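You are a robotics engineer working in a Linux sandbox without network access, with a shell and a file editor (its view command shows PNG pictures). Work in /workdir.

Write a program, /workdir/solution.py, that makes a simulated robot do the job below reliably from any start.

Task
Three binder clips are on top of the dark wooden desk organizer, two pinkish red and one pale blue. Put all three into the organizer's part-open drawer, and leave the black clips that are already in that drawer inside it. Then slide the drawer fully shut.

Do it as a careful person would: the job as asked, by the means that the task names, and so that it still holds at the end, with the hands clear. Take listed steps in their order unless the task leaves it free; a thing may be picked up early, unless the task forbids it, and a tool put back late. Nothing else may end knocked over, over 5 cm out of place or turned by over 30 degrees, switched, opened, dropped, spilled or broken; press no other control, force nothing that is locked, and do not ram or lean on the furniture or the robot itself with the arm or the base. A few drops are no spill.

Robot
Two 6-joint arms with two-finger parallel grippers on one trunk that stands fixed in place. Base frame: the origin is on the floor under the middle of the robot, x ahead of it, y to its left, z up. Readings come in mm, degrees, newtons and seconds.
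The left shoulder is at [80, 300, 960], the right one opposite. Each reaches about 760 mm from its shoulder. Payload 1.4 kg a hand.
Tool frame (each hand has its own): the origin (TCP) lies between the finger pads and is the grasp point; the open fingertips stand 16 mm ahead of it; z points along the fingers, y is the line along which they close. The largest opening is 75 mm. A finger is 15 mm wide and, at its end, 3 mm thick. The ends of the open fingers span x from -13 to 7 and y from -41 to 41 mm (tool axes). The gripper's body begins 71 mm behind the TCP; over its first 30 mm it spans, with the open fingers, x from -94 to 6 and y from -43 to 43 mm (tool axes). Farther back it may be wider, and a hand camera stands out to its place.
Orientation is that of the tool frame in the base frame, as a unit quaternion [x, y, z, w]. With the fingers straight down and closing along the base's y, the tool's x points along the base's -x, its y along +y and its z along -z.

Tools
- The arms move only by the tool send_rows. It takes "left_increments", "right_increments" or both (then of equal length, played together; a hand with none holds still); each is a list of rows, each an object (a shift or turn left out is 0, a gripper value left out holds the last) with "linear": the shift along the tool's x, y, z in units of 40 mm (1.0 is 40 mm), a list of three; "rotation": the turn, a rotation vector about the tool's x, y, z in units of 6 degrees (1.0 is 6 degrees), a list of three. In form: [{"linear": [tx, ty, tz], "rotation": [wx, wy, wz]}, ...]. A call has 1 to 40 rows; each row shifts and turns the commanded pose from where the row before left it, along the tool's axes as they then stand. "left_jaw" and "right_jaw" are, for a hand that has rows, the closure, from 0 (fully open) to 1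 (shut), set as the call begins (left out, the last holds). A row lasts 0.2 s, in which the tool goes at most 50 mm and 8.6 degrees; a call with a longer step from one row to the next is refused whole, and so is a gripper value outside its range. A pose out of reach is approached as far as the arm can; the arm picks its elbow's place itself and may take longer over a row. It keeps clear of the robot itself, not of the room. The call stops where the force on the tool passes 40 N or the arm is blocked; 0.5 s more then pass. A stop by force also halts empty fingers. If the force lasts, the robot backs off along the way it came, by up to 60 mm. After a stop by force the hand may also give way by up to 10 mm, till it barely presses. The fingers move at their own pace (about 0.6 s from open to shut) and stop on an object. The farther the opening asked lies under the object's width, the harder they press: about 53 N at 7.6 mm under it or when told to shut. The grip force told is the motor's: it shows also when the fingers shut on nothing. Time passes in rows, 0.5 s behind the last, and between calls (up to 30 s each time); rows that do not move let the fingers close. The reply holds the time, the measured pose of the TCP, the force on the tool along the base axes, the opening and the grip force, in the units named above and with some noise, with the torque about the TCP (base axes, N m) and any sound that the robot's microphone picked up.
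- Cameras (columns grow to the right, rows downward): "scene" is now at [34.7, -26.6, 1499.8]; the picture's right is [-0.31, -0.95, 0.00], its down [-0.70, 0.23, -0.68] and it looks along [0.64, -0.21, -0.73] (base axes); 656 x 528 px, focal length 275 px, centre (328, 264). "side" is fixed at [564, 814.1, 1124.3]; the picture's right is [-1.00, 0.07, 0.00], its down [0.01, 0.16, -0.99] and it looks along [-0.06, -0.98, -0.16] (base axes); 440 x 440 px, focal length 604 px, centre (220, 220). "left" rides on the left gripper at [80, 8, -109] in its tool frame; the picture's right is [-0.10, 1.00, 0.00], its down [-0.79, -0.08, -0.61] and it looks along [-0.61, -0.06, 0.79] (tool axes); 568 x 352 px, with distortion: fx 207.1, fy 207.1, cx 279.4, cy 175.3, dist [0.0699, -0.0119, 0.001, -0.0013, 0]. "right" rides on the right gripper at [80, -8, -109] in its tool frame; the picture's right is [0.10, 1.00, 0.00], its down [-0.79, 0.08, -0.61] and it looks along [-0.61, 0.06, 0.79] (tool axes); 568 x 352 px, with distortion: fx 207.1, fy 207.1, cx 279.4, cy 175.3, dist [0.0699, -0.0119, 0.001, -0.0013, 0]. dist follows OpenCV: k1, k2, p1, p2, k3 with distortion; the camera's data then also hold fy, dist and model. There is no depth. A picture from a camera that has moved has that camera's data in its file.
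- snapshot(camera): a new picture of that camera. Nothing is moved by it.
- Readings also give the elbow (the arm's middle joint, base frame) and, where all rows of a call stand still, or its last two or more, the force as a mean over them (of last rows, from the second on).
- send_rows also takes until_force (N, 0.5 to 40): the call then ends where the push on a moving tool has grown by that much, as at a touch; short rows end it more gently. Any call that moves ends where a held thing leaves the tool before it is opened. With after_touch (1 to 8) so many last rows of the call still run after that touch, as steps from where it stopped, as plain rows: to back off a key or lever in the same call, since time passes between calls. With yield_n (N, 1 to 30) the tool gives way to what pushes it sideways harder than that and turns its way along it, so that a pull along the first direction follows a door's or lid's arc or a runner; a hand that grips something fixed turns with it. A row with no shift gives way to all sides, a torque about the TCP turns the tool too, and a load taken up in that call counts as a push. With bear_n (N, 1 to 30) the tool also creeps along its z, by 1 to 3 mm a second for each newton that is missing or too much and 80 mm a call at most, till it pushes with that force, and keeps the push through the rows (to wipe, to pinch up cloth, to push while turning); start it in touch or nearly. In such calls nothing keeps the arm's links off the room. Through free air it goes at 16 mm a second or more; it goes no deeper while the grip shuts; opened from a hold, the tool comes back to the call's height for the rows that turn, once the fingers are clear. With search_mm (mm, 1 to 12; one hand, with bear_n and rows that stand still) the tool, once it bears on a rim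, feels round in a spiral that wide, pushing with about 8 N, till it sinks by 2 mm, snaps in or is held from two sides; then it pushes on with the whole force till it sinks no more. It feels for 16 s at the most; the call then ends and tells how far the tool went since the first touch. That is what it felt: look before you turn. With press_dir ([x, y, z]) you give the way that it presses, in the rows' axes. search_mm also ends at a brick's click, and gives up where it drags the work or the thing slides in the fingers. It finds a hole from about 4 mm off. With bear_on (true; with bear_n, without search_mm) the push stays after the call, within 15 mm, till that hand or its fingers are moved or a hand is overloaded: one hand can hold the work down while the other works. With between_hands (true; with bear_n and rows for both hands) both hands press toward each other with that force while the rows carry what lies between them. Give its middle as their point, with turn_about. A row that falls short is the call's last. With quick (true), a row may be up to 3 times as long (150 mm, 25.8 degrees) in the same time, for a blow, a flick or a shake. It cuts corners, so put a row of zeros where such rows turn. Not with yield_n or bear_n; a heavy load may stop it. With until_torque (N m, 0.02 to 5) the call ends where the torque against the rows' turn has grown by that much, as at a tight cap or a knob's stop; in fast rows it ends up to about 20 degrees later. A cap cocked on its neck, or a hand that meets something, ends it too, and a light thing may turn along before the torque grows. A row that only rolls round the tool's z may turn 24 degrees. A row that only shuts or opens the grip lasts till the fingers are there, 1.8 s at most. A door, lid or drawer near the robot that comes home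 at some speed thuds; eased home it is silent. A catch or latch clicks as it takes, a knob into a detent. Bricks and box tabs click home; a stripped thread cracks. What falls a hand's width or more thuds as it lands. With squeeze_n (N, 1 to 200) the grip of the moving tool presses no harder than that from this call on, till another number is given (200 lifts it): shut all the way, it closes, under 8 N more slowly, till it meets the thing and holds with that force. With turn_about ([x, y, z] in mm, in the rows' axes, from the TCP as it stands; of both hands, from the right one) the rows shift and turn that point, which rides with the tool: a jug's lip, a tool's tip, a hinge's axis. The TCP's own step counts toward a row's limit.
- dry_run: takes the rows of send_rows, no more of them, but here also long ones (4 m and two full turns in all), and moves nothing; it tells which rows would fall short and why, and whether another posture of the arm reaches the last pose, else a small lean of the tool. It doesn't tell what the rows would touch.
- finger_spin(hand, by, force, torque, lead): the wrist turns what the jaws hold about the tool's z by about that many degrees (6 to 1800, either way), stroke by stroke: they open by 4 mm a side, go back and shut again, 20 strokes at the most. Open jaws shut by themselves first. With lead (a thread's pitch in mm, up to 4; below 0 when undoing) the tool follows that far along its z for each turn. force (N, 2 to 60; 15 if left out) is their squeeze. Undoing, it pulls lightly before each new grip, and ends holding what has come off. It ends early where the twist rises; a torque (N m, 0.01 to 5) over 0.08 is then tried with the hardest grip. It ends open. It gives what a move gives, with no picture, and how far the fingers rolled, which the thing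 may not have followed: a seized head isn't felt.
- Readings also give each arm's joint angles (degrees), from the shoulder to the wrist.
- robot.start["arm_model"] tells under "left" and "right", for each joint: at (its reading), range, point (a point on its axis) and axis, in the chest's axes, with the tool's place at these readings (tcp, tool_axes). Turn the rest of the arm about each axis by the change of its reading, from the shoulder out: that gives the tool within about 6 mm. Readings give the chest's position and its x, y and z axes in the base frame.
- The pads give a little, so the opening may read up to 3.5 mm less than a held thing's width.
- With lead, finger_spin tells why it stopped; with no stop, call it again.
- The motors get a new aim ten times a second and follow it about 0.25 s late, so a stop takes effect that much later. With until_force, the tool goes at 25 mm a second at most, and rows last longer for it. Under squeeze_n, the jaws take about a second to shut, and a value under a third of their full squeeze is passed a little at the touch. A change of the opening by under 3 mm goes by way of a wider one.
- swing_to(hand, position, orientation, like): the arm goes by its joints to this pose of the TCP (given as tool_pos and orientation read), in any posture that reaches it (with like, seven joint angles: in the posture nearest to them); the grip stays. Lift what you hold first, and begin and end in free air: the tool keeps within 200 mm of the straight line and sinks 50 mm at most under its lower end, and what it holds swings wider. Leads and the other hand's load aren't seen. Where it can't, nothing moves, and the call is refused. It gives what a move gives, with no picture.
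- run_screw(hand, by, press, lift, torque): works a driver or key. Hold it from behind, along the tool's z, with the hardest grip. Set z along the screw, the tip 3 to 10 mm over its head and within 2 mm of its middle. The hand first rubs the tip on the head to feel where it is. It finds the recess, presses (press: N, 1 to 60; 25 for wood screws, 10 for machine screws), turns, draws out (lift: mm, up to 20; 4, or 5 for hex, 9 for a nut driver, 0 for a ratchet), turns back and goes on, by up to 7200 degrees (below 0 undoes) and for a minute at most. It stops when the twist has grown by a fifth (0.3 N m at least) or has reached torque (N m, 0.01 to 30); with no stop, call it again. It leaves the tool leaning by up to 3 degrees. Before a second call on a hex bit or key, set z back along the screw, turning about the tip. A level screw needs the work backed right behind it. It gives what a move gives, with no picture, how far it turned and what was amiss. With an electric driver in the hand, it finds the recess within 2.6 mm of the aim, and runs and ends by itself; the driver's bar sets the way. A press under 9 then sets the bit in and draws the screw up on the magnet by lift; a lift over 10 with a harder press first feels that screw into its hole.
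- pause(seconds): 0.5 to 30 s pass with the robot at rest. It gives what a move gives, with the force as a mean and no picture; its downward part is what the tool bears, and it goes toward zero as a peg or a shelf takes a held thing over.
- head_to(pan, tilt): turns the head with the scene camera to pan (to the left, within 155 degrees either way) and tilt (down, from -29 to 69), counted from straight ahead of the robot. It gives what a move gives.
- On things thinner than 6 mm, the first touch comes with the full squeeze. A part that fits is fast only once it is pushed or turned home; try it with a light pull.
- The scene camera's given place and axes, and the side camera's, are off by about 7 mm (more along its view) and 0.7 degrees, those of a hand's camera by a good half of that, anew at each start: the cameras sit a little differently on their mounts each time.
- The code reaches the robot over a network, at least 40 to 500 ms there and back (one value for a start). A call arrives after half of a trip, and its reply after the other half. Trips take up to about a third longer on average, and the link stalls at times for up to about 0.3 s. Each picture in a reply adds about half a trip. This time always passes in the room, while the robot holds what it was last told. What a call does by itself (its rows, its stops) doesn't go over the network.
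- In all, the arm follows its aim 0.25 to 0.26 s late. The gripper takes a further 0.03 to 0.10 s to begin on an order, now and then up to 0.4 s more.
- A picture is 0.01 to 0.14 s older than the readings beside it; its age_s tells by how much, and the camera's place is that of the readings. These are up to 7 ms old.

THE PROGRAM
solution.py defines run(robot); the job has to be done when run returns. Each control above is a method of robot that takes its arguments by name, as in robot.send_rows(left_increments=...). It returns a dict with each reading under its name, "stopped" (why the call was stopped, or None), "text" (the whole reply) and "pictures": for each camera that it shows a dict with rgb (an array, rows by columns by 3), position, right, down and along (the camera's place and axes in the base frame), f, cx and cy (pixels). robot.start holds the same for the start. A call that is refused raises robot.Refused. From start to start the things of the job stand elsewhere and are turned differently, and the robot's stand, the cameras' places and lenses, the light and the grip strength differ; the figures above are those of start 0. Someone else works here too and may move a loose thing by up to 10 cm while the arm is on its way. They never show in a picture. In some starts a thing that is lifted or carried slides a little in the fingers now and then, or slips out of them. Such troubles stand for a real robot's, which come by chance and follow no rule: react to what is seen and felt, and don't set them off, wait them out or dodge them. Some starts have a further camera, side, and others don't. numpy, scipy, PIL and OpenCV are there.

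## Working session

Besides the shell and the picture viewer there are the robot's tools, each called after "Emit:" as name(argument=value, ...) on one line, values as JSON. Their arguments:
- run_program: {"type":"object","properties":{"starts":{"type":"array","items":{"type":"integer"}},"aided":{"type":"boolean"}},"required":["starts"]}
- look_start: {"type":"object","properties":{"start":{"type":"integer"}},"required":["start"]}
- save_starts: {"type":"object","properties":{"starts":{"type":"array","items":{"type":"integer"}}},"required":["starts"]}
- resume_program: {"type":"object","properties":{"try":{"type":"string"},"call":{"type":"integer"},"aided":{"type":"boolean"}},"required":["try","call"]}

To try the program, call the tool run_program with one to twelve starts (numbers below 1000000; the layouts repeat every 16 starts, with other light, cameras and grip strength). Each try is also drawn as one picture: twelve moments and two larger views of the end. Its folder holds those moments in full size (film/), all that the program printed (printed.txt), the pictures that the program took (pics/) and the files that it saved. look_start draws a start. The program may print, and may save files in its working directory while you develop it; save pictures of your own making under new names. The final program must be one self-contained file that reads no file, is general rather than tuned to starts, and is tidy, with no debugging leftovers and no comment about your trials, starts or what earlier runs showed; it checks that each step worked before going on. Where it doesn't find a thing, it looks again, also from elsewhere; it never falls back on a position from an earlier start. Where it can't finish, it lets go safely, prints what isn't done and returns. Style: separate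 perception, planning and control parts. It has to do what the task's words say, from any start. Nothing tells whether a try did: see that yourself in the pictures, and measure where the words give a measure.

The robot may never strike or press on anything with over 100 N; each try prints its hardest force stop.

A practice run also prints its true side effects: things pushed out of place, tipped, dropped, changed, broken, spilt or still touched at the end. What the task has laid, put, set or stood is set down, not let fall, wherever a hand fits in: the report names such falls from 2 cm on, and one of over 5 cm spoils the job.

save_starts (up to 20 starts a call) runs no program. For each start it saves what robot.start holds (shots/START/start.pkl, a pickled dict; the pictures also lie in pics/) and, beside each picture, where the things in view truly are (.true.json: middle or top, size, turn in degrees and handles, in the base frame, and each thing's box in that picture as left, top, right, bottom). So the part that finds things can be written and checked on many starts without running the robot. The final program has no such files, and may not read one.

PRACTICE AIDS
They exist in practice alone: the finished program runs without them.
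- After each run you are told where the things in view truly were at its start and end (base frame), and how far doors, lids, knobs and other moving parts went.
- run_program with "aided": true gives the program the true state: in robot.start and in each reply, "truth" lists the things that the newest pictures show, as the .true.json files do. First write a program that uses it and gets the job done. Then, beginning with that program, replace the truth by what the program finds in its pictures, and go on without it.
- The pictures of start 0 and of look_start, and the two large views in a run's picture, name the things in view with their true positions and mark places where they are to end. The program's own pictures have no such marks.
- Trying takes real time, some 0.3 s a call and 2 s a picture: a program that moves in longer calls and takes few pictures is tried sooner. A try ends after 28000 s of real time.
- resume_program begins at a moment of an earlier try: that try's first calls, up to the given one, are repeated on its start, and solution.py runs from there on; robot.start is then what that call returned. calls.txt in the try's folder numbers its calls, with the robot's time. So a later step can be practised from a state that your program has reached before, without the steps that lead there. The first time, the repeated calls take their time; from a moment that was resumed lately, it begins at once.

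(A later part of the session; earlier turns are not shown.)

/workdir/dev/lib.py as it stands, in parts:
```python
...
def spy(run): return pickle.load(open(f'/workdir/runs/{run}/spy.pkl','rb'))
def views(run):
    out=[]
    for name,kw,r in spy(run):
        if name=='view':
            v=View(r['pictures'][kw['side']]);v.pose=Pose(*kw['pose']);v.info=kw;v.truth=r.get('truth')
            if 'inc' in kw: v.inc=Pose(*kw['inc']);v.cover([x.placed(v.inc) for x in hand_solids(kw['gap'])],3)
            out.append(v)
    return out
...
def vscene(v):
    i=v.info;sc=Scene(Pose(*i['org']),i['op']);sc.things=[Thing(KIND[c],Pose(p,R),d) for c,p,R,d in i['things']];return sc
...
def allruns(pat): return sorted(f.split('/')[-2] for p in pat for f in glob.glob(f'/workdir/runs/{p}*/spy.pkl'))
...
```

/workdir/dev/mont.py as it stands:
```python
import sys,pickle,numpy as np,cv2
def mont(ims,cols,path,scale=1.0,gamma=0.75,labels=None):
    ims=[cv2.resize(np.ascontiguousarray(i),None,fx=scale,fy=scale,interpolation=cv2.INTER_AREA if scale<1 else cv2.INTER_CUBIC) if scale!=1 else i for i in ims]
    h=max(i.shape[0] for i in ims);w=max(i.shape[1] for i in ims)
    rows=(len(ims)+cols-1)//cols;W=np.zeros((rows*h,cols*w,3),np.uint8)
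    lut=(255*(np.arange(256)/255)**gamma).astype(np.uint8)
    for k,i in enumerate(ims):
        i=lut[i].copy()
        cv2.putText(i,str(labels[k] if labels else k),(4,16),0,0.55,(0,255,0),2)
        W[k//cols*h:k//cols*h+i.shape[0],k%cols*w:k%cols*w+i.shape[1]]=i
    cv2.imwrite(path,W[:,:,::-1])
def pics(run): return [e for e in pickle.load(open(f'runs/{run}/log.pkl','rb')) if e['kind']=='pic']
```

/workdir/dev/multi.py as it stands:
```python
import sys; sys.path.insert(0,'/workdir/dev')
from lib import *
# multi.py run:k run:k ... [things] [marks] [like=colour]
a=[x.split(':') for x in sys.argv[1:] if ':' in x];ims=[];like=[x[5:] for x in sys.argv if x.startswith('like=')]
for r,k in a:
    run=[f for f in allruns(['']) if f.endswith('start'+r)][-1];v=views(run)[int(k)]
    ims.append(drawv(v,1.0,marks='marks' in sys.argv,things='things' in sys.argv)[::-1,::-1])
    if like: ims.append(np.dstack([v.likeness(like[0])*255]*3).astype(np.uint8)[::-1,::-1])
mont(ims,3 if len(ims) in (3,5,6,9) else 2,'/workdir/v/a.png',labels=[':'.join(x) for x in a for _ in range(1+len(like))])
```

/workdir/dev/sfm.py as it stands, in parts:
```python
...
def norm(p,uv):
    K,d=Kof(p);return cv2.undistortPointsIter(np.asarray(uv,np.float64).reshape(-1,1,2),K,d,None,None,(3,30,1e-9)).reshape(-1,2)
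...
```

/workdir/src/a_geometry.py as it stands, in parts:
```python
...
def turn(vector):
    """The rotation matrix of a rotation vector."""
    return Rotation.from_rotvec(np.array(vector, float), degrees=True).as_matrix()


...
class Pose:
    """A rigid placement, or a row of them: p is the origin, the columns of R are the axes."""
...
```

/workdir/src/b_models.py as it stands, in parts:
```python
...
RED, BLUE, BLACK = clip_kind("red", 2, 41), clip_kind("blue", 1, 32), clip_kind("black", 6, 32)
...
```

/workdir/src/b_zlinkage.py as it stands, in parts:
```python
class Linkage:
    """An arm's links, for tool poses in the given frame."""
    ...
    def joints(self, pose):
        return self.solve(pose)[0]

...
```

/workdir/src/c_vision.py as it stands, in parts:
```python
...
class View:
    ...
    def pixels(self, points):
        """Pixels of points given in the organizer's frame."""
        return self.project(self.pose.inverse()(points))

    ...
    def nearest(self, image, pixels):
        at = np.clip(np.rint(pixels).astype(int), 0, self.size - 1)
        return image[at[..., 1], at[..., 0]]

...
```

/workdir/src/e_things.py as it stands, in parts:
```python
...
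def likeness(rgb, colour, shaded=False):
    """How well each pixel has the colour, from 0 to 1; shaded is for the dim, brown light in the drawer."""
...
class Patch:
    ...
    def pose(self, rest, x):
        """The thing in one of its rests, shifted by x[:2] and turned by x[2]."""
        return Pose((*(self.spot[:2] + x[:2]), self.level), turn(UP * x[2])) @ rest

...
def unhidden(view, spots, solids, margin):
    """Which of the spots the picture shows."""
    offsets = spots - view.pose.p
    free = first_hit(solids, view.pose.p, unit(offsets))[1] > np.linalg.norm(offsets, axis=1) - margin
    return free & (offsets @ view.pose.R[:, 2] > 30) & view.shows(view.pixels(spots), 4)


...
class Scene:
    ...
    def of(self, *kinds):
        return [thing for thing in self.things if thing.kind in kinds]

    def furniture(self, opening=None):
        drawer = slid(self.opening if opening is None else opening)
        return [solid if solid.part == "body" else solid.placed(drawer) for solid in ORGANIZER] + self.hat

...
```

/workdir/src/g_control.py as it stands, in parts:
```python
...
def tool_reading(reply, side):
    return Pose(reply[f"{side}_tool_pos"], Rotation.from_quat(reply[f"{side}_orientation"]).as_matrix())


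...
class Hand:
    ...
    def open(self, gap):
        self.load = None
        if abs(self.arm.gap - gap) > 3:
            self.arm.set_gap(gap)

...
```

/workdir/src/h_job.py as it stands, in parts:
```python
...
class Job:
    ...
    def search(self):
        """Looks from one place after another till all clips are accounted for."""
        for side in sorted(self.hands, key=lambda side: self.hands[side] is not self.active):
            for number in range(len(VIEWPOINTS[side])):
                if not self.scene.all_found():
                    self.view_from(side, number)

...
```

```bash
cd /workdir; cat runs/016_start207/trace.txt | grep -v "^     |" | cut -c1-190 | sed -n '/PLAN/,$p' | head -120
```

```text
PLAN right blu[-66  32   0] y102 d2.1 (0, 16.0, 32, 10, 0.8) [-75.4  29.5  36.1] h12 t50 1.5 -> [-118.4 -248.4  -31.9] h3 t40 2.7 15s
   go 18 [-367.1  389.2  179.6] h23 t13 err [-0.6 -0.1  0.2] gap 75.3
  open 60 -> 60.2 [-376.2 -434.2  168.1] h-26 t7
   go 27 [-73.1  30.4  98.6] h12 t51 err [2.3 0.9 2.5] gap 60.2
V3 right [-74.2  33.3  93.4] h13 t50 sup 0.89/101 op 80.5 corr [-1.   2.9 -5.2] 
  open 60 -> 60.2 [-74.2  33.3  93.4] h13 t50
   go 8 [-75.9  32.3  59.6] h12 t50 err [-0.3  0.5  1. ] gap 60.2
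V4 right [-75.4  32.4  60.2] h13 t50 sup 0.72/162 op 80.5 corr [0.4 0.2 0.6] 
  close_in shift [ 3.1  0.7 -1.7]
   go 7 [-72.1  31.7  35.1] h12 t50 err [ 0.4 -0.8  0.7] gap 60.2
  GRIP gap 11.9 [-70.6  30.2  31.6] h11 t50
  setting [-117.6 -248.3  -34.8] h3 t40 clear 8.3 fall 3.0
   go 33 [-129.1 -249.    39.7] h3 t40 err [-0.3 -0.1 -0.5] gap 12.2
V5 right [-126.4 -243.3   37.2] h3 t40 sup 0.71/178 op 80.9 corr [ 2.7  5.7 -2.5] load [ 0.3  0.1 -2.9]
  setting [-119.7 -248.3  -36.5] h3 t40 clear 6.7 fall 3.0
   go 9 [-124.8 -248.2   -6.4] h3 t40 err [-0.6  0.3  0.1] gap 12.2
V6 right [-124.5 -246.7   -5.9] h3 t39 sup 0.68/245 op 81.0 corr [0.3 1.5 0.5] 
   go 8 [-121.8 -249.1  -38.1] h3 t40 err [-2.  -0.8 -1.6] gap 12.2
  open 24 -> 24.2 [-121.8 -249.   -38.2] h3 t40
   go 12 [-136.1 -248.9   48.9] h3 t39 err [-0.9  0.8 -2.8] gap 24.2
V7 right [-136.2 -250.    47.8] h3 t39 sup 0.73/183 op 81.1 corr [-0.1 -1.2 -1.1] 
SCENE gre[ -48 -106    0] y90 d5.1, red[ 54 228   0] y40 d2.7, red[ 28 134   0] y114 d3.0, bla[ -72 -121  -74] y135 d2.1, bla[ -72 -241  -74] y32 d2.2, bla[-90 -58 -74] y93 d3.0, bla[ -93 -1
PLAN left red[ 28 134   0] y114 d3.0 (0, 16.0, 32, 10, 0.8) [ 18.2 130.6  35.3] h19 t55 2.4 -> [-115.4 -107.6  -32.7] h-3 t45 4.9 8s
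   go 21 [-366.1 -431.9  169.5] h-19 t8 err [0.1 0.7 2. ] gap 24.2
  open 69 -> 69.0 [-369.   388.9  179.8] h23 t13
   go 25 [ 19.6 129.   82.7] h18 t55 err [ 1.4 -1.6  2.4] gap 69.0
V8 left [ 18.8 130.8  79.1] h19 t55 sup 0.78/78 op 81.1 corr [-0.8  1.8 -3.6] 
  open 69 -> 69.0 [ 18.8 130.8  79.1] h19 t55
   go 7 [ 17.1 128.5  51.5] h15 t55 err [-1.1 -0.5 -6.3] gap 69.0
V9 left [ 15.4 130.9  51.7] h15 t54 sup 0.68/76 op 81.1 corr [-1.8  2.4  0.2] 
  close_in shift [0.9 6.1 0.2]
   go 7 [ 19.1 134.9  39.3] h15 t55 err [-0.  -0.3  3.8] gap 69.0
   go 4 [ 19.  135.1  35.6] h15 t55 err [-0.2 -0.1  0.1] gap 69.0
  GRIP gap 28.4 [ 19.1 135.2  31.8] h15 t55
  setting [-116.4 -107.6  -32.2] h-3 t45 clear 8.0 fall 7.0
STOPPED stopped in row 4 (left hand): the held thing left the tool; the commanded pose is now the measured one
  TROUBLE in follow the left arm was stopped: stopped in row 4 (left hand): the held thing left the tool; the commanded pose is now the measured one
  TROUBLE in stow_clips the left arm was stopped: stopped in row 4 (left hand): the held thing left the tool; the commanded pose is now the measured one
  setting [ 10.  117.9  34.7] h12 t55 clear 14.0 fall 3.0
  TROUBLE in follow the clip slipped out of the fingers
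  TROUBLE in free_hand the clip slipped out of the fingers
  open 30 -> 30.1 [ 10.8 123.5 102.1] h13 t54
   go 9 [  3.1 125.2 149.2] h14 t53 err [  1.1   3.6 -12.9] gap 30.1
V10 left [  2.8 123.7 148.7] h13 t53 sup 0.77/64 op 81.1 corr [-0.3 -1.5 -0.5] 
  freed
   go 14 [-181.   176.5  156.4] h1 t19 err [-1.2  4.4 -3.6] gap 30.1
V11 left [-181.4  175.1  156.6] h1 t19 sup 0.68/226 op 80.6 corr [-0.4 -1.4  0.2] 
   go 11 [-120.3  145.   103.4] h-20 t27 err [-0.3  5.  -6.6] gap 30.1
V12 left [-119.8  146.5  102.8] h-19 t27 sup 0.66/267 op 80.6 corr [ 0.5  1.5 -0.6] 
   go 12 [-129.5  264.8   94.6] h6 t24 err [ 0.5  4.8 -5.4] gap 30.1
V13 left [-129.2  263.2   94.6] h5 t24 sup 0.86/223 op 80.6 corr [ 0.3 -1.6  0.1] 
SCENE gre[ -48 -106    0] y90 d5.1, red[ 54 228   0] y40 d2.2, bla[ -72 -121  -74] y135 d2.1, bla[ -72 -241  -74] y32 d2.2, bla[-89 -58 -74] y93 d3.0, bla[ -92 -179  -74] y-8 d2.8, blu[-122 
PLAN left red[ 38 130   0] y93 d2.3 (0, 16.0, 32, 10, 0.8) [ 28.1 129.6  35.3] h3 t55 2.1 -> [-114.9 -100.6  -32.7] h-3 t45 4.6 4s
  open 69 -> 69.1 [-129.3  262.5   94.6] h5 t24
   go 15 [ 28.8 135.   77.6] h3 t55 err [ 0.7  5.5 -2.7] gap 69.1
V14 left [ 29.2 134.   77.2] h3 t55 sup 0.70/74 op 80.6 corr [ 0.4 -1.  -0.4] 
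  open 69 -> 69.1 [ 29.2 134.   77.2] h3 t55
   go 7 [ 26.4 132.2  54.5] h1 t55 err [-0.   3.8 -3.3] gap 69.1
V15 left [ 26.9 131.4  54.2] h1 t55 sup 0.64/69 op 80.6 corr [ 0.5 -0.8 -0.3] 
  close_in shift [ 3.   0.2 -0.2]
   go 7 [ 28.1 130.9  32. ] h1 t55 err [-1.4  2.2 -3. ] gap 69.1
   go 4 [ 30.  131.8  31.5] h1 t55 err [ 0.6  3.1 -3.5] gap 69.1
   go 4 [ 28.8 130.3  30.7] h1 t54 err [-0.7  1.6 -4.3] gap 69.1
  GRIP gap 39.7 [ 29.  131.4  30.5] h1 t55
  setting [-116.2 -114.5  -33.1] h-3 t45 clear 6.9 fall 7.0
   go 27 [-137.4 -108.    39.8] h-2 t45 err [ 1.3  5.4 -2.1] gap 39.7
V16 left [-137.9 -107.9   38.5] h-2 t45 sup 0.82/282 op 80.7 corr [-0.6  0.  -1.3] load [-0.5 -0.3 -1. ]
  setting [-116.3 -114.3  -33.7] h-3 t45 clear 6.4 fall 7.0
   go 9 [-129.4 -106.6   -9. ] h-2 t44 err [ 0.3  6.9 -5.3] gap 39.7
V17 left [-129.7 -106.8   -9. ] h-2 t44 sup 0.67/311 op 80.6 corr [-0.3 -0.2  0. ] 
   go 8 [-114.9 -110.1  -35.7] h-2 t44 err [ 1.3  4.2 -2. ] gap 39.7
   go 5 [-117.2 -110.4  -39.3] h-3 t44 err [-1.   3.9 -5.6] gap 39.7
   go 6 [-114.5 -114.1  -33.8] h-3 t45 err [ 1.7  0.1 -0.1] gap 39.7
  open 52 -> 51.8 [-114.6 -114.   -33.6] h-3 t45
   go 13 [-153.4 -109.1   51.3] h-3 t44 err [ 1.6  2.8 -5.1] gap 51.8
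V18 left [-151.7 -107.7   50.7] h-3 t45 sup 0.86/281 op 81.1 corr [ 1.7  1.4 -0.6] 
SCENE gre[ -48 -106    0] y90 d5.1, red[ 54 228   0] y40 d2.2, bla[ -72 -121  -74] y135 d2.1, bla[ -72 -241  -74] y32 d2.2, bla[-90 -58 -74] y93 d3.0, bla[ -93 -179  -74] y-8 d2.8, blu[-122 
PLAN left red[ 54 228   0] y40 d2.2 (0, 16.0, 32, 10, 0.8) [ 45.  233.1  35.3] h-30 t55 5.9 -> [-128.1  -51.8  -30.9] h-3 t35 9.9 13s
  open 69 -> 69.1 [-152.8 -107.6   51. ] h-3 t45
   go 25 [ 46.2 239.4  77.1] h-29 t55 err [ 1.2  6.3 -3.2] gap 69.1
V19 left [ 45.2 239.8  75.2] h-29 t55 sup 0.56/54 op 81.1 corr [-0.9  0.4 -1.9] 
  open 69 -> 69.1 [ 45.2 239.8  75.2] h-29 t55
   go 6 [ 40.8 242.   51.2] h-29 t54 err [-2.8  2.5 -6.6] gap 69.1
V20 left [ 41.1 240.5  50.5] h-29 t54 sup 0.59/61 op 81.1 corr [ 0.3 -1.4 -0.7] 
  close_in shift [ 2.3 -5.1 -1. ]
   go 7 [ 47.7 237.6  32.1] h-29 t55 err [-1.2  4.8 -2.2] gap 69.1
   go 5 [ 48.4 238.   31.3] h-28 t55 err [-0.5  5.3 -3. ] gap 69.1
   go 6 [ 50.9 236.7  35.9] h-28 t55 err [2.  3.9 1.6] gap 69.1
  GRIP gap 15.6 [ 51.4 235.6  37.1] h-28 t56
  setting [-125.2  -65.7  -28.7] h-3 t40 clear 6.8 fall 3.0
   go 30 [-125.   -62.9   44.9] h-3 t39 err [ 0.3  2.8 -1.4] gap 15.6
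V21 left [-123.7  -61.7   44.5] h-3 t40 sup 0.82/255 op 80.9 corr [ 1.3  1.3 -0.4] load [ 3.4 -0.  -6.8]
  setting [-122.6  -52.   -31.5] h-3 t40 clear 6.1 fall 3.0
   go 9 [-121.4  -46.9   -4.4] h-2 t39 err [ 1.2  5.2 -2.8] gap 15.6
V22 left [-122.3  -48.3   -4.2] h-2 t39 sup 0.72/328 op 80.8 corr [-0.9 -1.5  0.2] 
   go 8 [-123.5  -49.4  -33.8] h-2 t39 err [-0.9  2.6 -2.3] gap 15.6
   go 3 [-123.4  -49.7  -34.5] h-3 t40 err [-0.8  2.3 -3. ] gap 15.6
   go 4 [-122.1  -49.7  -33.5] h-3 t40 err [ 0.5  2.3 -1.9] gap 15.6
  open 28 -> 27.9 [-121.5  -50.4  -32.6] h-3 t40
   go 12 [-147.5  -45.6   52.1] h-2 t39 err [ 1.   3.4 -5.2] gap 27.9
V23 left [-146.4  -43.5   50.8] h-2 t39 sup 0.86/328 op 81.0 corr [ 1.1  2.1 -1.3] 
   go 26 [-369.5  389.8  185. ] h25 t13 err [-1.6  2.6  3.2] gap 27.9
   go 21 [-147.9 -169.1   69.8] h59 t15 err [ 2.1  0.9 -0.2] gap 24.2
V24 right [-147.7 -171.2   70.5] h59 t15 sup 0.38/149 op 80.9 corr [ 0.2 -2.1  0.8] 
   go 26 [-143.7 -155.4   57.1] h-51 t15 err [ 0.3  0.1 -2.9] gap 24.2
V25 right [-142.5 -156.3   59.8] h-51 t15 sup 0.58/187 op 80.7 corr [ 1.2 -0.9  2.7] 
STOWED gre[ -48 -106    0] y90 d5.1, bla[ -72 -121  -74] y135 d2.1, bla[ -71 -240  -74] y36 d2.6, bla[-92 -59 -74] y92 d2.7, bla[ -93 -179  -74] y-4 d2.5, blu[-122 -249  -74] y93 d3.0, red[-
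  open 0 -> 0.1 [-142.5 -155.6   56.9] h-53 t15
   go 19 [-212.6 -178.   -53.3] h-0 t59 err [-0.1  0.  -3.2] gap 0.1
V26 right [-211.  -177.7  -52. ] h0 t59 sup 0.53/222 op 80.8 corr [1.6 0.3 1.2] 
   go 25 [-116.8 -177.4  -55.6] h-0 t59 err [-2.9  0.6 -5.6] gap 0.1
V27 right [-119.3 -176.   -55.7] h-0 t59 sup 0.80/243 op 14.1 corr [-2.5  1.4 -0.1] 
   go 47 [-106.3 -178.6  -61.7] h0 t57 err [ -9.4  -0.6 -11.7] gap 0.1
   go 5 [-146.9 -178.9  -56.1] h0 t59 err [-0.1 -0.9 -6. ] gap 0.1
   go 17 [-235.2 -148.7  148.5] h1 t20 err [-0.2  1.3 -1.5] gap 0.1
V28 right [-235.3 -150.6  147.8] h0 t20 sup 0.87/260 op -0.5 corr [-0.1 -1.9 -0.6] 
SHUT
   go 18 [-364.3 -431.   166.6] h-24 t7 err [-0.2  0.6 -0.6] gap 0.1
```

```bash
cd /workdir && cat runs/016_start203/trace.txt | grep -v "   go\|  open" | cut -c1-250 | sed -n '/PLAN/,$p' | tail -62
```

```text
     | red[13 96  0] y132 d2.6, red[ 49 204   0] y93 d1.7, bla[ -69 -119  -74] y134 d3.0, bla[ -71 -241  -74] y26 d3.1
  setting [-118.9 -100.8  -37.1] h-3 t40 clear 6.4 fall 3.0
V6 left [-125.3 -100.6   -5.2] h-3 t40 sup 0.64/326 op 80.5 corr [-1.6 -1.3  0.5] 
V7 left [-132.3  -99.5   45.2] h-3 t39 sup 0.82/273 op 80.9 corr [ 0.8  0.8 -1.9] 
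     | red[13 96  0] y132 d2.6, red[ 49 204   0] y93 d1.7
SCENE gre[ -48 -106    0] y89 d5.2, red[ 49 204   0] y93 d1.7, red[13 96  0] y132 d2.6, bla[ -70 -119  -74] y134 d3.0, bla[ -71 -241  -74] y26 d3.1, bla[ -93 -180  -74] y-7 d2.6, bla[-91 -58 -74] y95 d2.8, blu[-122 -101  -74] y86 d3.0
PLAN left red[13 96  0] y132 d2.6 (1, 19.0, 32, 10, 0.8) [  6.4 102.1  36.1] h-43 t50 1.9 -> [-120.1 -142.6  -32.4] h-3 t45 6.8 12s
V8 left [  6.6 103.   77.4] h-43 t50 sup 0.48/67 op 80.9 corr [-0.2  0.2 -0.8] 
     | red[ 14 101   0] y132 d2.2
V9 left [  6.5 107.9  56.3] h-43 t50 sup 0.48/69 op 80.9 corr [-0.4  0.  -0.5] 
  close_in shift [ 0.8 -1.1 -0.2]
  GRIP gap 17.2 [  8.  106.   33.7] h-43 t50
  setting [-116.1 -142.6  -34.8] h-3 t45 clear 5.1 fall 3.0
V10 left [-139.2 -141.5   41.2] h-3 t45 sup 0.85/284 op 81.1 corr [-1.6 -2.1  0.8] load [-1.2  0.1  1.6]
     | 
  setting [-118.1 -142.6  -34.6] h-3 t45 clear 5.3 fall 3.0
V11 left [-125.1 -143.6    2. ] h-4 t46 sup 0.62/328 op 80.9 corr [-0.8 -0.5  0.5] 
V12 left [-143.4 -139.5   48.9] h-3 t45 sup 0.85/279 op 81.5 corr [ 1.4  1.1 -0.8] 
     | 
SCENE gre[ -48 -106    0] y89 d5.2, red[ 49 204   0] y93 d1.7, bla[ -70 -119  -74] y134 d3.0, bla[ -72 -241  -74] y26 d3.1, bla[ -94 -180  -74] y-7 d2.6, bla[-91 -58 -74] y95 d2.8, blu[-123 -101  -74] y86 d3.0, red[-111 -144  -74] y178 d3.0
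PLAN left red[ 49 204   0] y93 d1.7 (0, 16.0, 32, 10, 0.8) [ 39.1 203.7  36.1] h3 t50 1.6 -> [-128.5  -51.8  -30.1] h-3 t30 5.1 4s
V13 left [ 39.9 203.6  93.9] h3 t50 sup 0.83/69 op 81.5 corr [ 0.6 -1.2 -0.1] 
     | red[ 49 204   0] y94 d1.6
V14 left [ 37.5 205.6  53.5] h5 t50 sup 0.75/81 op 81.5 corr [-0.6  1.9 -0. ] 
  close_in shift [ 0.3 -0.5 -0.4]
  GRIP gap 15.7 [ 40.5 202.7  34.4] h4 t50
  setting [-128.4  -51.8  -31.6] h-3 t30 clear 7.5 fall 3.0
V15 left [-128.1  -51.2   43.8] h-3 t30 sup 0.85/318 op 81.1 corr [0.9 0.4 0. ] load [ 0.3  0.  -1.7]
     | bla[-93 -60 -74] y89 d2.3, bla[ -72 -120  -74] y132 d2.4, bla[ -71 -241  -74] y32 d2.5, bla[ -93 -180  -74] y171 d3.1
  setting [-127.7  -51.9  -32.7] h-3 t30 clear 6.5 fall 3.0
V16 left [-127.9  -51.7   -1.4] h-3 t30 sup 0.89/361 op 81.1 corr [-0.1 -0.2 -0.1] 
V17 left [-127.3  -51.5   53.4] h-3 t30 sup 0.77/315 op 80.8 corr [-0.3 -1.5 -0.2] 
     | red[-110 -144  -74] y178 d3.0
V18 right [-151.8 -172.3   69.5] h58 t15 sup 0.46/183 op 80.8 corr [-0.7 -1.8 -0.2] 
     | red[-107 -140  -74] y-2 d2.2, blu[-122 -101  -74] y86 d3.0, bla[ -92 -178  -74] y-7 d2.7, bla[ -71 -120  -74] y132 d2.4, bla[ -71 -241  -74] y32 d2.5, bla[-92 -60 -74] y89 d2.3
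V19 right [-168.1 -161.8   61.3] h-53 t15 sup 0.67/193 op 80.8 corr [1.6 3.5 2.7] 
     | red[-107 -140  -74] y-2 d2.2, bla[ -72 -119  -74] y134 d2.4, bla[-93 -58 -74] y95 d2.6, bla[ -71 -240  -74] y34 d2.7, bla[ -95 -178  -74] y-5 d2.9, bla[-109 -168  -74] y136 d4.1
V20 right [-235.4 -151.2  147.6] h0 t20 sup 0.79/290 op 80.6 corr [ 0.3 -1.5 -0.9] 
     | bla[ -71 -241  -74] y24 d3.1, bla[ -71 -119  -74] y134 d2.4, bla[ -94 -180  -74] y173 d3.3, bla[-97 -62 -74] y88 d3.3
V21 right [-151.3 -168.2   68.8] h59 t15 sup 0.51/186 op 80.7 corr [-1.6  0.6  0.2] 
     | red[-108 -141  -74] y-1 d2.2, bla[ -92 -180  -74] y-6 d2.7, bla[-89 -57 -74] y85 d2.9, bla[ -72 -119  -74] y134 d2.4, bla[ -71 -241  -74] y24 d3.1
V22 right [-165.8 -161.6   59. ] h-52 t15 sup 0.72/195 op 80.8 corr [-0.   1.4  1.4] 
     | red[-108 -141  -74] y-1 d2.2, bla[ -72 -119  -74] y133 d2.4, bla[-92 -59 -74] y94 d2.6, bla[ -71 -239  -74] y30 d2.8, bla[ -92 -180  -74] y-6 d2.7, bla[-110 -168  -74] y129 d3.8
V23 right [-163.9 -116.2  128.2] h25 t20 sup 0.55/231 op 81.0 corr [-0.4  0.7 -2.9] 
     | red[-108 -141  -74] y-1 d2.2, bla[ -69 -241  -74] y31 d2.5, bla[ -93 -179  -74] y171 d2.8, bla[-91 -58 -74] y96 d2.9, bla[ -72 -119  -74] y133 d2.4
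V24 left [-167.5  170.7  159.6] h-0 t20 sup 0.64/224 op 80.6 corr [-0.3  1.2  1. ] 
     | red[-107 -141  -74] y-1 d2.2
V25 left [-121.7  141.6  109.8] h-20 t28 sup 0.75/271 op 80.5 corr [-0.4  1.   0.7] 
     | red[-107 -141  -74] y-1 d2.2
V26 left [-130.5  259.5   95.6] h4 t25 sup 0.90/225 op 80.5 corr [-1.  -0.9 -0.7] 
     | 
V27 left [-193.9    6.4   80.5] h-59 t15 sup 0.69/161 op 80.5 corr [-2.2  0.4  0.6] 
     | red[-107 -141  -74] y-1 d2.2
STOWED gre[ -48 -106    0] y89 d5.2, bla[ -71 -119  -74] y133 d2.4, bla[ -69 -241  -74] y31 d2.5, bla[ -92 -179  -74] y171 d2.8, bla[-90 -58 -74] y96 d2.9, blu[-122 -101  -74] y86 d3.0, red[-107 -141  -74] y-1 d2.2, bla[-110 -168  -74] y129 d3.8
V28 right [-212.5 -193.3  -53. ] h1 t60 sup 0.81/217 op 80.8 corr [ 1.4 -4.4 -0.9] 
V29 right [-117.  -184.4  -55.7] h1 t59 sup 0.67/270 op 10.1 corr [-1.   4.1 -3.4] 
V30 right [-234.6 -151.3  149.6] h-0 t20 sup 0.87/268 op -0.4 corr [ 0.5 -1.1 -1. ] 
     | 
SHUT
V31 right [-235.5 -151.2  209.2] h-0 t20 sup 0.75/238 op -0.7 corr [0.4 0.9 0.1] 
     | 
  freed
```

```bash
cd /workdir && cat > dev/fric.py <<'E'
import sys; sys.path.insert(0,'/workdir/dev')
from lib import *
def moves(run):
    L=spy(run);st=L[0][2];out={'left':[],'right':[]};aim={h:tool_reading(st,h) for h in out};read=dict(aim);K={h:Linkage(st,h,Pose()) for h in out}
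    for name,kw,r in L:
        if name!='send_rows' or not isinstance(r,dict): continue
        h='left' if 'left_increments' in kw else 'right';A=[aim[h]]
        for row in kw[h+'_increments']: A.append(A[-1]@Pose(np.array(row['linear'])*40,turn(np.array(row['rotation'])*6)))
        new=tool_reading(r,h);bad=bool(r['stopped']) or 'out of reach' in r['text']
        out[h].append(dict(aims=K[h].joints(Pose.row(A)),before=K[h].joints(read[h]),after=K[h].joints(new),bad=bad,gap=r[h+'_finger_gap'],jaw=h+'_jaw' in kw,p=new.p))
        aim[h]=new if bad else A[-1];read[h]=new
    return out
def fr(M):
    res=[]
    for j in range(6):
        v={1:[],-1:[]}
        for m in M:
            a=m['aims'][:,j]
            if m['bad'] or m['gap']<1 or len(a)<6: continue
            d=a[-1]-a[-6]
            if abs(d)>1.2 and (np.diff(a[-6:])*d>-1e-3).all(): v[int(np.sign(d))].append(a[-1]-m['after'][j])
        res.append('%5.2f/%5.2f'%tuple(np.median(v[s]) if v[s] else np.nan for s in (1,-1))+'(%.2f)'%np.nanmax([np.std(v[s]) if v[s] else 0 for s in (1,-1)]))
    return ' '.join(res)
if __name__=='__main__':
  for run in allruns(sys.argv[1:]):
    for h,M in moves(run).items(): print(run[9:],h[0],fr(M))
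E
python3 dev/fric.py 016
```

```text
200 l -0.02/-0.15(0.23)   nan/-0.41(0.00)  0.54/  nan(0.24)   nan/-0.71(0.00)   nan/  nan(0.00) -0.06/  nan(0.24)
200 r  0.14/ 0.01(0.00)  0.67/-0.85(0.29)  0.99/-0.17(0.36)  0.13/-0.76(0.36)   nan/  nan(0.00)  0.46/-0.44(0.22)
201 l  0.13/-0.32(0.13)  0.88/-0.50(0.23)  0.32/-1.16(0.47)  0.64/-0.56(0.40)  0.32/-0.84(0.00)  0.24/-0.53(0.00)
201 r  0.18/ 0.00(0.06)  0.89/-0.40(0.08)  0.06/-0.59(0.26)  0.25/-0.47(0.29)   nan/-0.35(0.00)  0.59/-0.48(0.11)
202 l  0.16/-0.22(0.10)  0.75/-0.91(0.31)  0.41/ 0.02(0.35)  0.19/-0.58(0.29)  0.33/-0.68(0.04)  0.28/-0.20(0.20)
202 r  0.17/-0.04(0.16)  0.64/-0.55(0.14)  0.22/  nan(0.81)  0.50/-0.46(0.49)   nan/  nan(0.00)  0.17/-0.46(0.00)
203 l  0.08/-0.23(0.07)  0.68/-0.82(0.38)  0.25/-0.28(0.24)  0.46/-0.30(0.60)  0.29/  nan(0.00)  0.32/  nan(0.11)
203 r  0.24/ 0.09(0.14)  0.71/-0.10(0.10) -0.00/-0.68(0.11)  0.09/-0.40(0.00)   nan/-0.28(0.00)  0.42/-0.26(0.18)
204 l  0.36/-0.23(0.06)  0.77/  nan(0.65)  0.68/-0.05(1.59)  0.53/-0.51(0.83)   nan/  nan(0.00)  0.19/-0.44(0.07)
204 r  0.38/ 0.26(0.00)  0.76/-0.62(0.16)  0.66/-0.54(0.52)  0.35/-0.57(0.35)   nan/-0.09(0.00)  0.56/-0.11(0.28)
205 l  0.19/-0.43(0.12)  0.46/-0.77(0.28)  0.31/  nan(0.32)   nan/-0.21(0.37)   nan/  nan(0.00)  0.02/  nan(0.00)
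205 r  0.29/-0.43(0.02)  0.55/-0.94(0.27) -0.13/-0.13(0.13)  0.41/-0.33(0.34)   nan/-0.32(0.00)  0.42/-0.34(0.18)
206 l  0.31/ 0.03(0.13)  0.45/-0.56(0.39)  0.20/-0.03(0.78)  1.05/-0.51(0.52)   nan/  nan(0.00)   nan/  nan(0.00)
206 r  0.17/-0.26(0.15)  0.48/-0.55(0.26)  0.58/ 0.21(0.26) -0.15/-0.98(0.32)   nan/  nan(0.00)  0.38/-0.35(0.00)
207 l -0.08/-0.10(0.20)  0.22/-1.35(0.44)  0.12/ 0.08(0.35) -0.29/-0.58(0.34)  1.04/  nan(0.00)  0.28/  nan(0.03)
207 r  0.17/-0.31(0.10)  0.57/-0.41(0.27)  0.32/ 0.32(0.11)  0.39/-0.46(0.25)   nan/  nan(0.00)  0.46/-0.18(0.00)
208 l  0.22/-0.13(0.07)  0.66/-0.48(0.31) -0.16/-0.34(0.59)  0.42/-0.05(0.54)   nan/  nan(0.00)  0.17/  nan(0.12)
208 r  0.13/-0.27(0.18)  0.59/-0.55(0.26)  0.07/-0.48(0.17)  0.38/-0.43(0.33)   nan/  nan(0.00)  0.47/-0.20(0.35)
209 l  0.16/-0.44(0.13)  0.56/-0.51(0.02)  0.42/-0.80(0.64)  1.23/-0.33(0.00)   nan/  nan(0.00) -0.23/  nan(0.00)
209 r  0.25/ 0.05(0.00)  0.67/-0.58(0.28)  0.23/-0.29(0.34)  0.67/-0.54(0.30)   nan/-0.24(0.00)  0.39/-0.37(0.24)
212 l  0.33/-0.20(0.07)  0.69/-0.45(0.52) -0.12/-1.05(0.50)  0.96/-0.19(0.36)  0.82/  nan(0.00)  0.58/  nan(0.00)
212 r  0.20/-0.16(0.00)  0.68/-0.64(0.25)  0.17/-0.83(0.44)  0.39/-0.59(0.43)  0.43/  nan(0.00)  0.40/-0.23(0.12)
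213 l -0.08/-0.03(0.18)  0.95/-0.85(0.18)  0.34/-1.54(0.48)  0.97/-0.28(0.49)  0.28/  nan(0.00)  0.44/  nan(0.22)
213 r  0.22/-0.54(0.16)  0.56/-1.01(0.25)  0.25/-0.08(0.40)  0.25/-0.43(0.24)   nan/  nan(0.00)  0.47/-0.32(0.12)
```

```bash
cd /workdir && cat runs/016_start212/trace.txt | cut -c1-200 | grep -B16 -A22 "TROUBLE" | head -60; python3 dev/multi.py 203:17 203:18 203:19 203:21 203:23 203:27 things
```

```text
   go 19 [-196.4  176.6  159.4] h-1 t21 err [ 2.5 -1.4 -0.6] gap 75.0
V2 left [-202.6  180.9  144.3] h-5 t20 sup 0.88/268 op 79.8 corr [ -6.2   4.3 -15.1] 
     | red[-80 100   0] y120 d2.7, red[-6 85  0] y77 d3.8
SCENE gre[ -50 -108    0] y94 d5.2, red[-80 100   0] y120 d2.7, red[-6 85  0] y77 d3.8, blu[ 31 243   0] y39 d8.8, bla[ -68 -121  -74] y133 d2.5, bla[-90 -61 -74] y99 d2.8, bla[ -69 -244  -74] y32 d3.
PLAN right red[-80 100   0] y120 d2.7 (0, 16.0, 32, 10, 0.8) [-88.9  95.4  34.8] h30 t58 2.4 -> [-117.7 -247.6  -32.5] h-3 t45 4.4 15s
   go 19 [-419.3  434.6  178.3] h13 t10 err [-2.7 -1.1  0.1] gap 75.0
  open 69 -> 68.9 [-417.4 -384.5  167.5] h-11 t10
   go 28 [-89.5  95.2  81.3] h30 t58 err [-0.6 -0.2  1.5] gap 68.9
V3 right [-87.6  90.2  74.1] h31 t57 sup 0.69/160 op 79.8 corr [ 1.9 -5.1 -7.3] 
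     | red[-78 101   0] y126 d2.1, red[-5 88  0] y78 d3.0
  open 69 -> 68.9 [-87.6  90.2  74.1] h31 t57
   go 6 [-88.5  96.4  55.1] h31 t57 err [-1.6  0.7 -2.2] gap 68.9
V4 right [-87.7  97.7  53.3] h31 t58 sup 0.81/198 op 79.8 corr [ 0.9  1.3 -1.8] 
  close_in shift [ 1.1  1.9 -0.9]
   go 7 [-87.6  96.4  32.2] h31 t57 err [-1.8 -1.2 -1.7] gap 68.9
  GRIP gap 0.0 [-87.8  97.2  29. ] h31 t57
  TROUBLE in stow_clips the fingers missed a clip
  open 30 -> 30.1 [-87.7  97.4  29.4] h31 t57
   go 9 [-87.7  96.7  85.6] h31 t57 err [-0.  -0.7 -3.8] gap 30.1
V5 right [-88.5  98.5  83.6] h31 t57 sup 0.83/135 op 79.8 corr [-0.8  1.9 -2.1] 
     | red[-67 116   0] y84 d2.0, red[-7 87  0] y75 d2.2
  freed
SCENE gre[ -50 -108    0] y94 d5.2, red[-7 87  0] y75 d2.2, blu[ 31 243   0] y39 d8.8, bla[ -68 -121  -74] y133 d2.5, bla[-90 -61 -74] y99 d2.8, bla[ -69 -244  -74] y32 d3.4, bla[ -91 -183  -74] y172 
PLAN right red[-67 116   0] y84 d2.0 (0, 16.0, 32, 10, 0.8) [-76.8 114.6  33.5] h9 t65 5.8 -> [-116.1 -247.7  -32.4] h-3 t45 8.1 20s
  open 69 -> 68.9 [-88.2  99.   86.8] h31 t57
   go 11 [-83.2 115.9  85.5] h10 t66 err [0.3 2.4 7. ] gap 68.9
V6 right [-84.  117.7  86.4] h10 t65 sup 0.83/82 op 79.8 corr [-0.8  1.7  0.9] 
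     | red[-67 116   0] y84 d2.0, red[-7 87  0] y75 d2.2
  open 69 -> 68.9 [-84.  117.7  86.4] h10 t65
   go 8 [-81.3 113.1  54.1] h9 t65 err [-1.2 -1.  -1.9] gap 68.9
V7 right [-84.3 111.3  54.4] h9 t64 sup 0.72/198 op 79.8 corr [-3.  -1.8  0.3] 
  close_in shift [5.7 1.8 0.4]
   go 8 [-72.6 115.1  29.6] h9 t64 err [-1.5 -1.4 -4.3] gap 68.9
   go 4 [-70.4 116.2  29.6] h9 t65 err [ 0.7 -0.3 -4.3] gap 68.9
   go 4 [-71.8 117.7  32.5] h9 t65 err [-0.7  1.3 -1.4] gap 68.9
  GRIP gap 15.7 [-72.  118.5  38.1] h9 t65
  setting [-115.7 -247.7  -28.1] h-3 t45 clear 7.5 fall 3.0
   go 34 [-127.8 -247.1   46.9] h-3 t45 err [-0.9  0.  -0.1] gap 15.7
V8 right [-129.  -246.    43.3] h-3 t45 sup 0.69/166 op 80.5 corr [-1.3  1.2 -3.6] load [ 1.6  0.1 -8.8]
```

View /workdir/v/a.png

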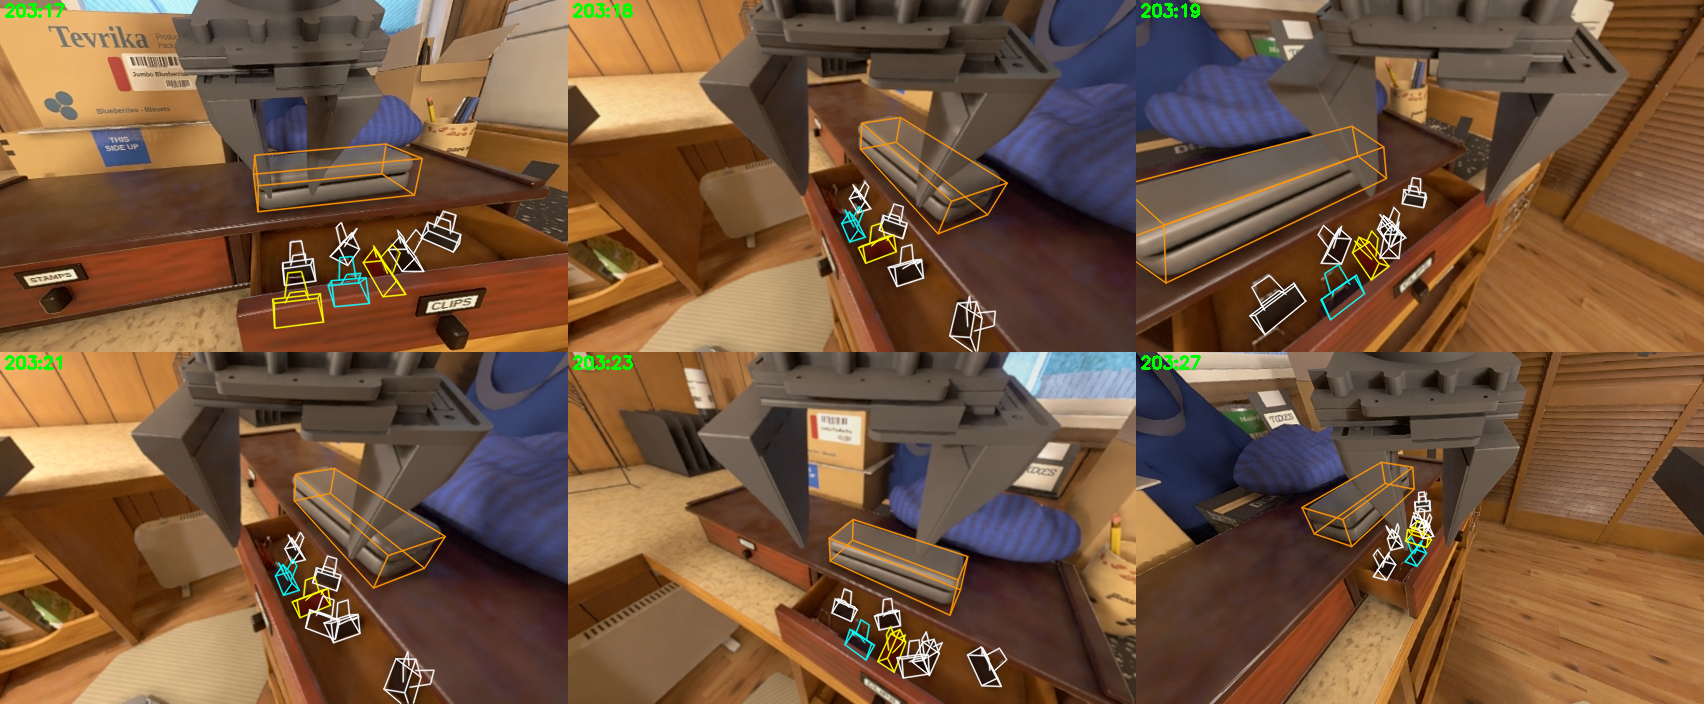

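```bash
cd /workdir && cat > /tmp/creep.py <<'E'
import sys; sys.path.insert(0,'/workdir/dev')
from fric import *
import pickle,os
if not os.path.exists('/tmp/moves.pkl'):
    pickle.dump({run:moves(run) for run in allruns(['012','013','014','016'])},open('/tmp/moves.pkl','wb'))
D=pickle.load(open('/tmp/moves.pkl','rb'))
G={'grip':[],'open':[]}
for run,d in D.items():
    for h,M in d.items():
        for k,m in enumerate(M):
            if m['jaw'] and k: G['grip' if len(m['aims'])==9 else 'open'].append((m['aims'][0]-m['before'],m['after']-m['before'],m['p']-M[k-1]['p']))
for n,g in G.items():
    lag,d,p=(np.array([x[i] for x in g]) for i in range(3));print(n,len(g),'dp std',p.std(0),'mean',p.mean(0),'max',np.abs(p).max(0))
    for j in range(6):
        o=np.argsort(lag[:,j]);print(' j%d'%(j+1),' '.join('%5.2f>%5.2f(%.2f)'%(lag[c,j].mean(),d[c,j].mean(),d[c,j].std()) for c in np.array_split(o,6)))
E
python3 /tmp/creep.py
```

```text
grip 150 dp std [0.86 0.68 2.44] mean [ 0.2  -0.02 -1.81] max [3.7 1.7 6.3]
 j1 -0.32>-0.08(0.07) -0.18>-0.05(0.05) -0.12> 0.00(0.05) -0.03>-0.00(0.06)  0.07> 0.02(0.05)  0.23> 0.07(0.06)
 j2 -0.82>-0.15(0.20)  0.24> 0.06(0.15)  0.60> 0.13(0.16)  0.75> 0.14(0.14)  0.91> 0.22(0.14)  1.17> 0.36(0.25)
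 j3 -0.79>-0.25(0.52) -0.23> 0.03(0.32)  0.12> 0.23(0.37)  0.35> 0.38(0.30)  0.53> 0.34(0.41)  0.95> 0.49(0.46)
 j4 -0.90>-0.63(0.39) -0.64>-0.66(0.46) -0.50>-0.56(0.36) -0.33>-0.21(0.34) -0.05>-0.14(0.31)  0.38> 0.04(0.55)
 j5 -0.46>-0.29(0.16) -0.26>-0.11(0.13) -0.15>-0.08(0.13)  0.04> 0.04(0.12)  0.20> 0.14(0.14)  0.43> 0.25(0.15)
 j6 -0.41>-0.20(0.12) -0.22>-0.12(0.12) -0.10>-0.03(0.09)  0.03> 0.04(0.10)  0.18> 0.10(0.10)  0.34> 0.18(0.14)
open 343 dp std [1.06 0.55 1.56] mean [-0.26 -0.1  -0.02] max [3.1 2.1 7. ]
 j1 -0.35>-0.09(0.10) -0.20>-0.06(0.08) -0.08>-0.03(0.10)  0.04>-0.01(0.08)  0.14> 0.04(0.07)  0.27> 0.09(0.11)
 j2 -0.93>-0.17(0.16) -0.51>-0.19(0.17) -0.22>-0.15(0.15)  0.45> 0.07(0.13)  0.68> 0.06(0.10)  0.99> 0.14(0.18)
 j3 -0.78>-0.23(0.33) -0.37>-0.15(0.28) -0.09> 0.01(0.26)  0.11> 0.13(0.21)  0.32> 0.21(0.21)  0.62> 0.32(0.30)
 j4 -0.86>-0.38(0.40) -0.40>-0.22(0.28) -0.06> 0.01(0.21)  0.16> 0.06(0.25)  0.31> 0.09(0.13)  0.62> 0.27(0.29)
 j5 -0.45>-0.13(0.15) -0.21>-0.04(0.10) -0.01>-0.01(0.10)  0.16> 0.02(0.11)  0.29> 0.08(0.11)  0.43> 0.16(0.14)
 j6 -0.38>-0.11(0.12) -0.18>-0.01(0.09) -0.00>-0.01(0.08)  0.16> 0.04(0.09)  0.33> 0.15(0.16)  0.53> 0.24(0.16)
```

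```bash
cd /workdir && python3 - <<'E'
import re,glob
rows=[]
for f in sorted(glob.glob('runs/01[23456]*/trace.txt')):
    L=open(f).read().split('\n');plan=None
    for i,l in enumerate(L):
        if l.startswith('PLAN'): plan=l
        if 'GRIP' in l:
            m=re.search(r'gap ([\d.-]+) \[\s*(\S+)\s+(\S+)\s+(\S+)\s*\] h\S+ t(\d+)',l);hold=re.search(r'\((\d), [\d.]+, (\d+), (\d+)',plan).groups()
            prev=[x for x in L[:i] if x.startswith('   go')][-1];z0=float(re.search(r'\[\s*(\S+)\s+(\S+)\s+(\S+)\s*\]',prev).group(3))
            rows.append((hold,plan.split()[2][:3],float(m.group(1)),z0,float(m.group(4)),int(m.group(5)),f.split('/')[1]))
import numpy as np,collections
by=collections.defaultdict(list)
for r in rows: by[r[:2]].append(r)
for k,v in sorted(by.items()):
    g=np.array([r[2] for r in v]);z=np.array([r[4] for r in v]);med=np.median(g)
    print(k,len(v),'gap med %.1f'%med,'z',np.percentile(z,[0,10,50,90,100]).round(1))
    for r in v:
        if abs(r[2]-med)>1.2: print('     ',r[2:])
E
```

```text
(('0', '32', '10'), 'blu') 31 gap med 12.2 z [30.  30.5 33.  34.9 42.2]
      (30.8, 36.4, 32.5, 35, '012_start46')
      (31.3, 33.6, 30.3, 50, '013_start69')
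      (21.6, 35.9, 31.3, 50, '014_start85')
      (31.2, 35.2, 32.1, 37, '015_start140')
      (31.0, 33.8, 30.2, 60, '016_start200')
      (30.8, 32.7, 31.4, 57, '016_start212')
(('0', '32', '10'), 'red') 56 gap med 15.8 z [14.8 29.8 33.  36.4 38.3]
      (40.0, 36.2, 31.1, 57, '012_start36')
      (17.5, 33.0, 30.6, 55, '013_start63')
      (21.5, 32.6, 32.6, 55, '013_start63')
      (40.1, 32.3, 30.9, 57, '013_start68')
      (22.6, 31.4, 26.0, 57, '014_start83')
      (43.3, 19.2, 14.8, 52, '015_start128')
      (39.9, 36.2, 30.9, 55, '015_start130')
      (19.2, 35.1, 31.3, 50, '015_start130')
      (28.9, 30.5, 29.4, 58, '015_start135')
      (28.4, 35.6, 31.8, 55, '016_start207')
      (39.7, 30.7, 30.5, 55, '016_start207')
      (0.0, 32.2, 29.0, 57, '016_start212')
      (39.7, 36.9, 31.0, 37, '016_start213')
(('0', '7', '9'), 'red') 3 gap med 15.8 z [23.4 24.3 27.9 33.5 34.9]
      (40.3, 19.1, 23.4, 42, '015_start128')
(('1', '30', '5'), 'blu') 13 gap med 17.4 z [20.6 25.6 28.1 29.8 32. ]
(('1', '30', '5'), 'red') 30 gap med 17.4 z [21.7 24.5 28.8 31.4 33.6]
(('1', '32', '10'), 'blu') 14 gap med 17.3 z [31.9 32.5 34.2 37.3 39.2]
(('1', '32', '10'), 'red') 37 gap med 17.4 z [26.1 30.6 33.7 37.  40.9]
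(('2', '18', '9'), 'blu') 1 gap med 35.3 z [15.2 15.2 15.2 15.2 15.2]
(('2', '18', '9'), 'red') 2 gap med 35.7 z [14.5 14.8 16.  17.3 17.6]
```

```bash
cd /workdir && cat > /tmp/pres.py <<'E'
import sys; sys.path.insert(0,'/workdir/dev')
from lib import *
V=views('016_start203');t=[x for x in vscene(V[17]).of(RED)];print([x.pose.p for x in t]);t=[x for x in t if x.pose.p[1]>-70][0];ims=[]
for k in (17,18,19,21,22,23,25,27):
    v=V[k];sc=vscene(v);inner=t.pose(0.6*t.kind.corners+0.4*t.kind.corners.mean(0));px=v.pixels(inner)
    sh=unhidden(v,inner,sc.furniture(),3)
    print(k,'dist %.0f'%np.linalg.norm(v.pose.p-t.middle),sh.astype(int),v.nearest(v.likeness('red',True),px),v.nearest(v.likeness('black'),px),v.nearest(cv2.GaussianBlur(v.rgb,(0,0),.7),px).round().astype(int).tolist())
    c=px.mean(0);M=np.array([[5,0,200-5*c[0]],[0,5,200-5*c[1]]]);im=cv2.warpAffine(np.clip(v.rgb*2,0,255).astype(np.uint8),M,(400,400),flags=cv2.INTER_CUBIC)
    for a in px: cv2.circle(im,tuple(((a-c)*5+200).astype(int)),2,(0,255,0),-1)
    ims.append(im[::-1,::-1])
mont(ims,4,'/workdir/v/a.png',labels=[str(k) for k in (17,18,19,21,22,23,25,27)])
E
python3 /tmp/pres.py
```

```text
[array([-109.88, -143.72,  -74.  ]), array([-131.23,  -51.18,  -73.9 ])]
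17 dist 215 [0 0 0 0 0 0] [0.65 0.   0.27 0.23 0.   0.49] [0.33 0.   0.1  0.08 0.   0.47] [[107, 41, 25], [104, 33, 13], [87, 32, 17], [87, 32, 17], [93, 35, 13], [79, 31, 19]]
18 dist 310 [1 0 1 1 1 1] [0.   0.82 0.   0.   0.93 0.  ] [0.56 1.   0.   0.   0.   0.  ] [[56, 25, 14], [27, 1, 0], [50, 14, 3], [48, 18, 6], [42, 7, 1], [43, 10, 2]]
19 dist 235 [1 0 1 0 0 0] [0. 0. 0. 0. 0. 0.] [0.   0.23 0.   0.   0.   0.  ] [[43, 15, 2], [92, 37, 20], [41, 15, 2], [45, 16, 2], [45, 18, 3], [41, 15, 2]]
21 dist 307 [1 0 1 1 1 1] [0.   1.   0.01 0.   0.18 0.06] [0.27 1.   0.   0.   0.   0.  ] [[53, 22, 11], [31, 2, 0], [55, 12, 2], [50, 17, 3], [53, 10, 1], [51, 13, 4]]
22 dist 232 [1 0 1 0 0 0] [0.  0.3 0.  0.  0.  0. ] [0.   0.46 0.   0.   0.   0.  ] [[48, 18, 3], [109, 46, 27], [45, 16, 2], [59, 25, 6], [55, 22, 4], [50, 19, 4]]
23 dist 316 [1 0 1 1 0 1] [0.   0.18 0.   0.   0.   0.  ] [0.94 0.21 1.   1.   0.   1.  ] [[54, 26, 16], [100, 39, 21], [59, 30, 19], [42, 15, 5], [94, 37, 18], [72, 40, 27]]
25 dist 356 [0 0 1 0 0 0] [0. 0. 0. 0. 0. 0.] [0. 0. 1. 0. 0. 0.] [[63, 27, 7], [61, 26, 9], [29, 8, 0], [86, 36, 5], [70, 28, 3], [76, 31, 3]]
27 dist 302 [1 0 1 0 0 0] [0. 0. 0. 0. 0. 0.] [1.   0.   1.   0.   0.97 0.15] [[39, 12, 3], [68, 24, 10], [37, 13, 4], [77, 32, 5], [74, 43, 24], [70, 34, 14]]
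```

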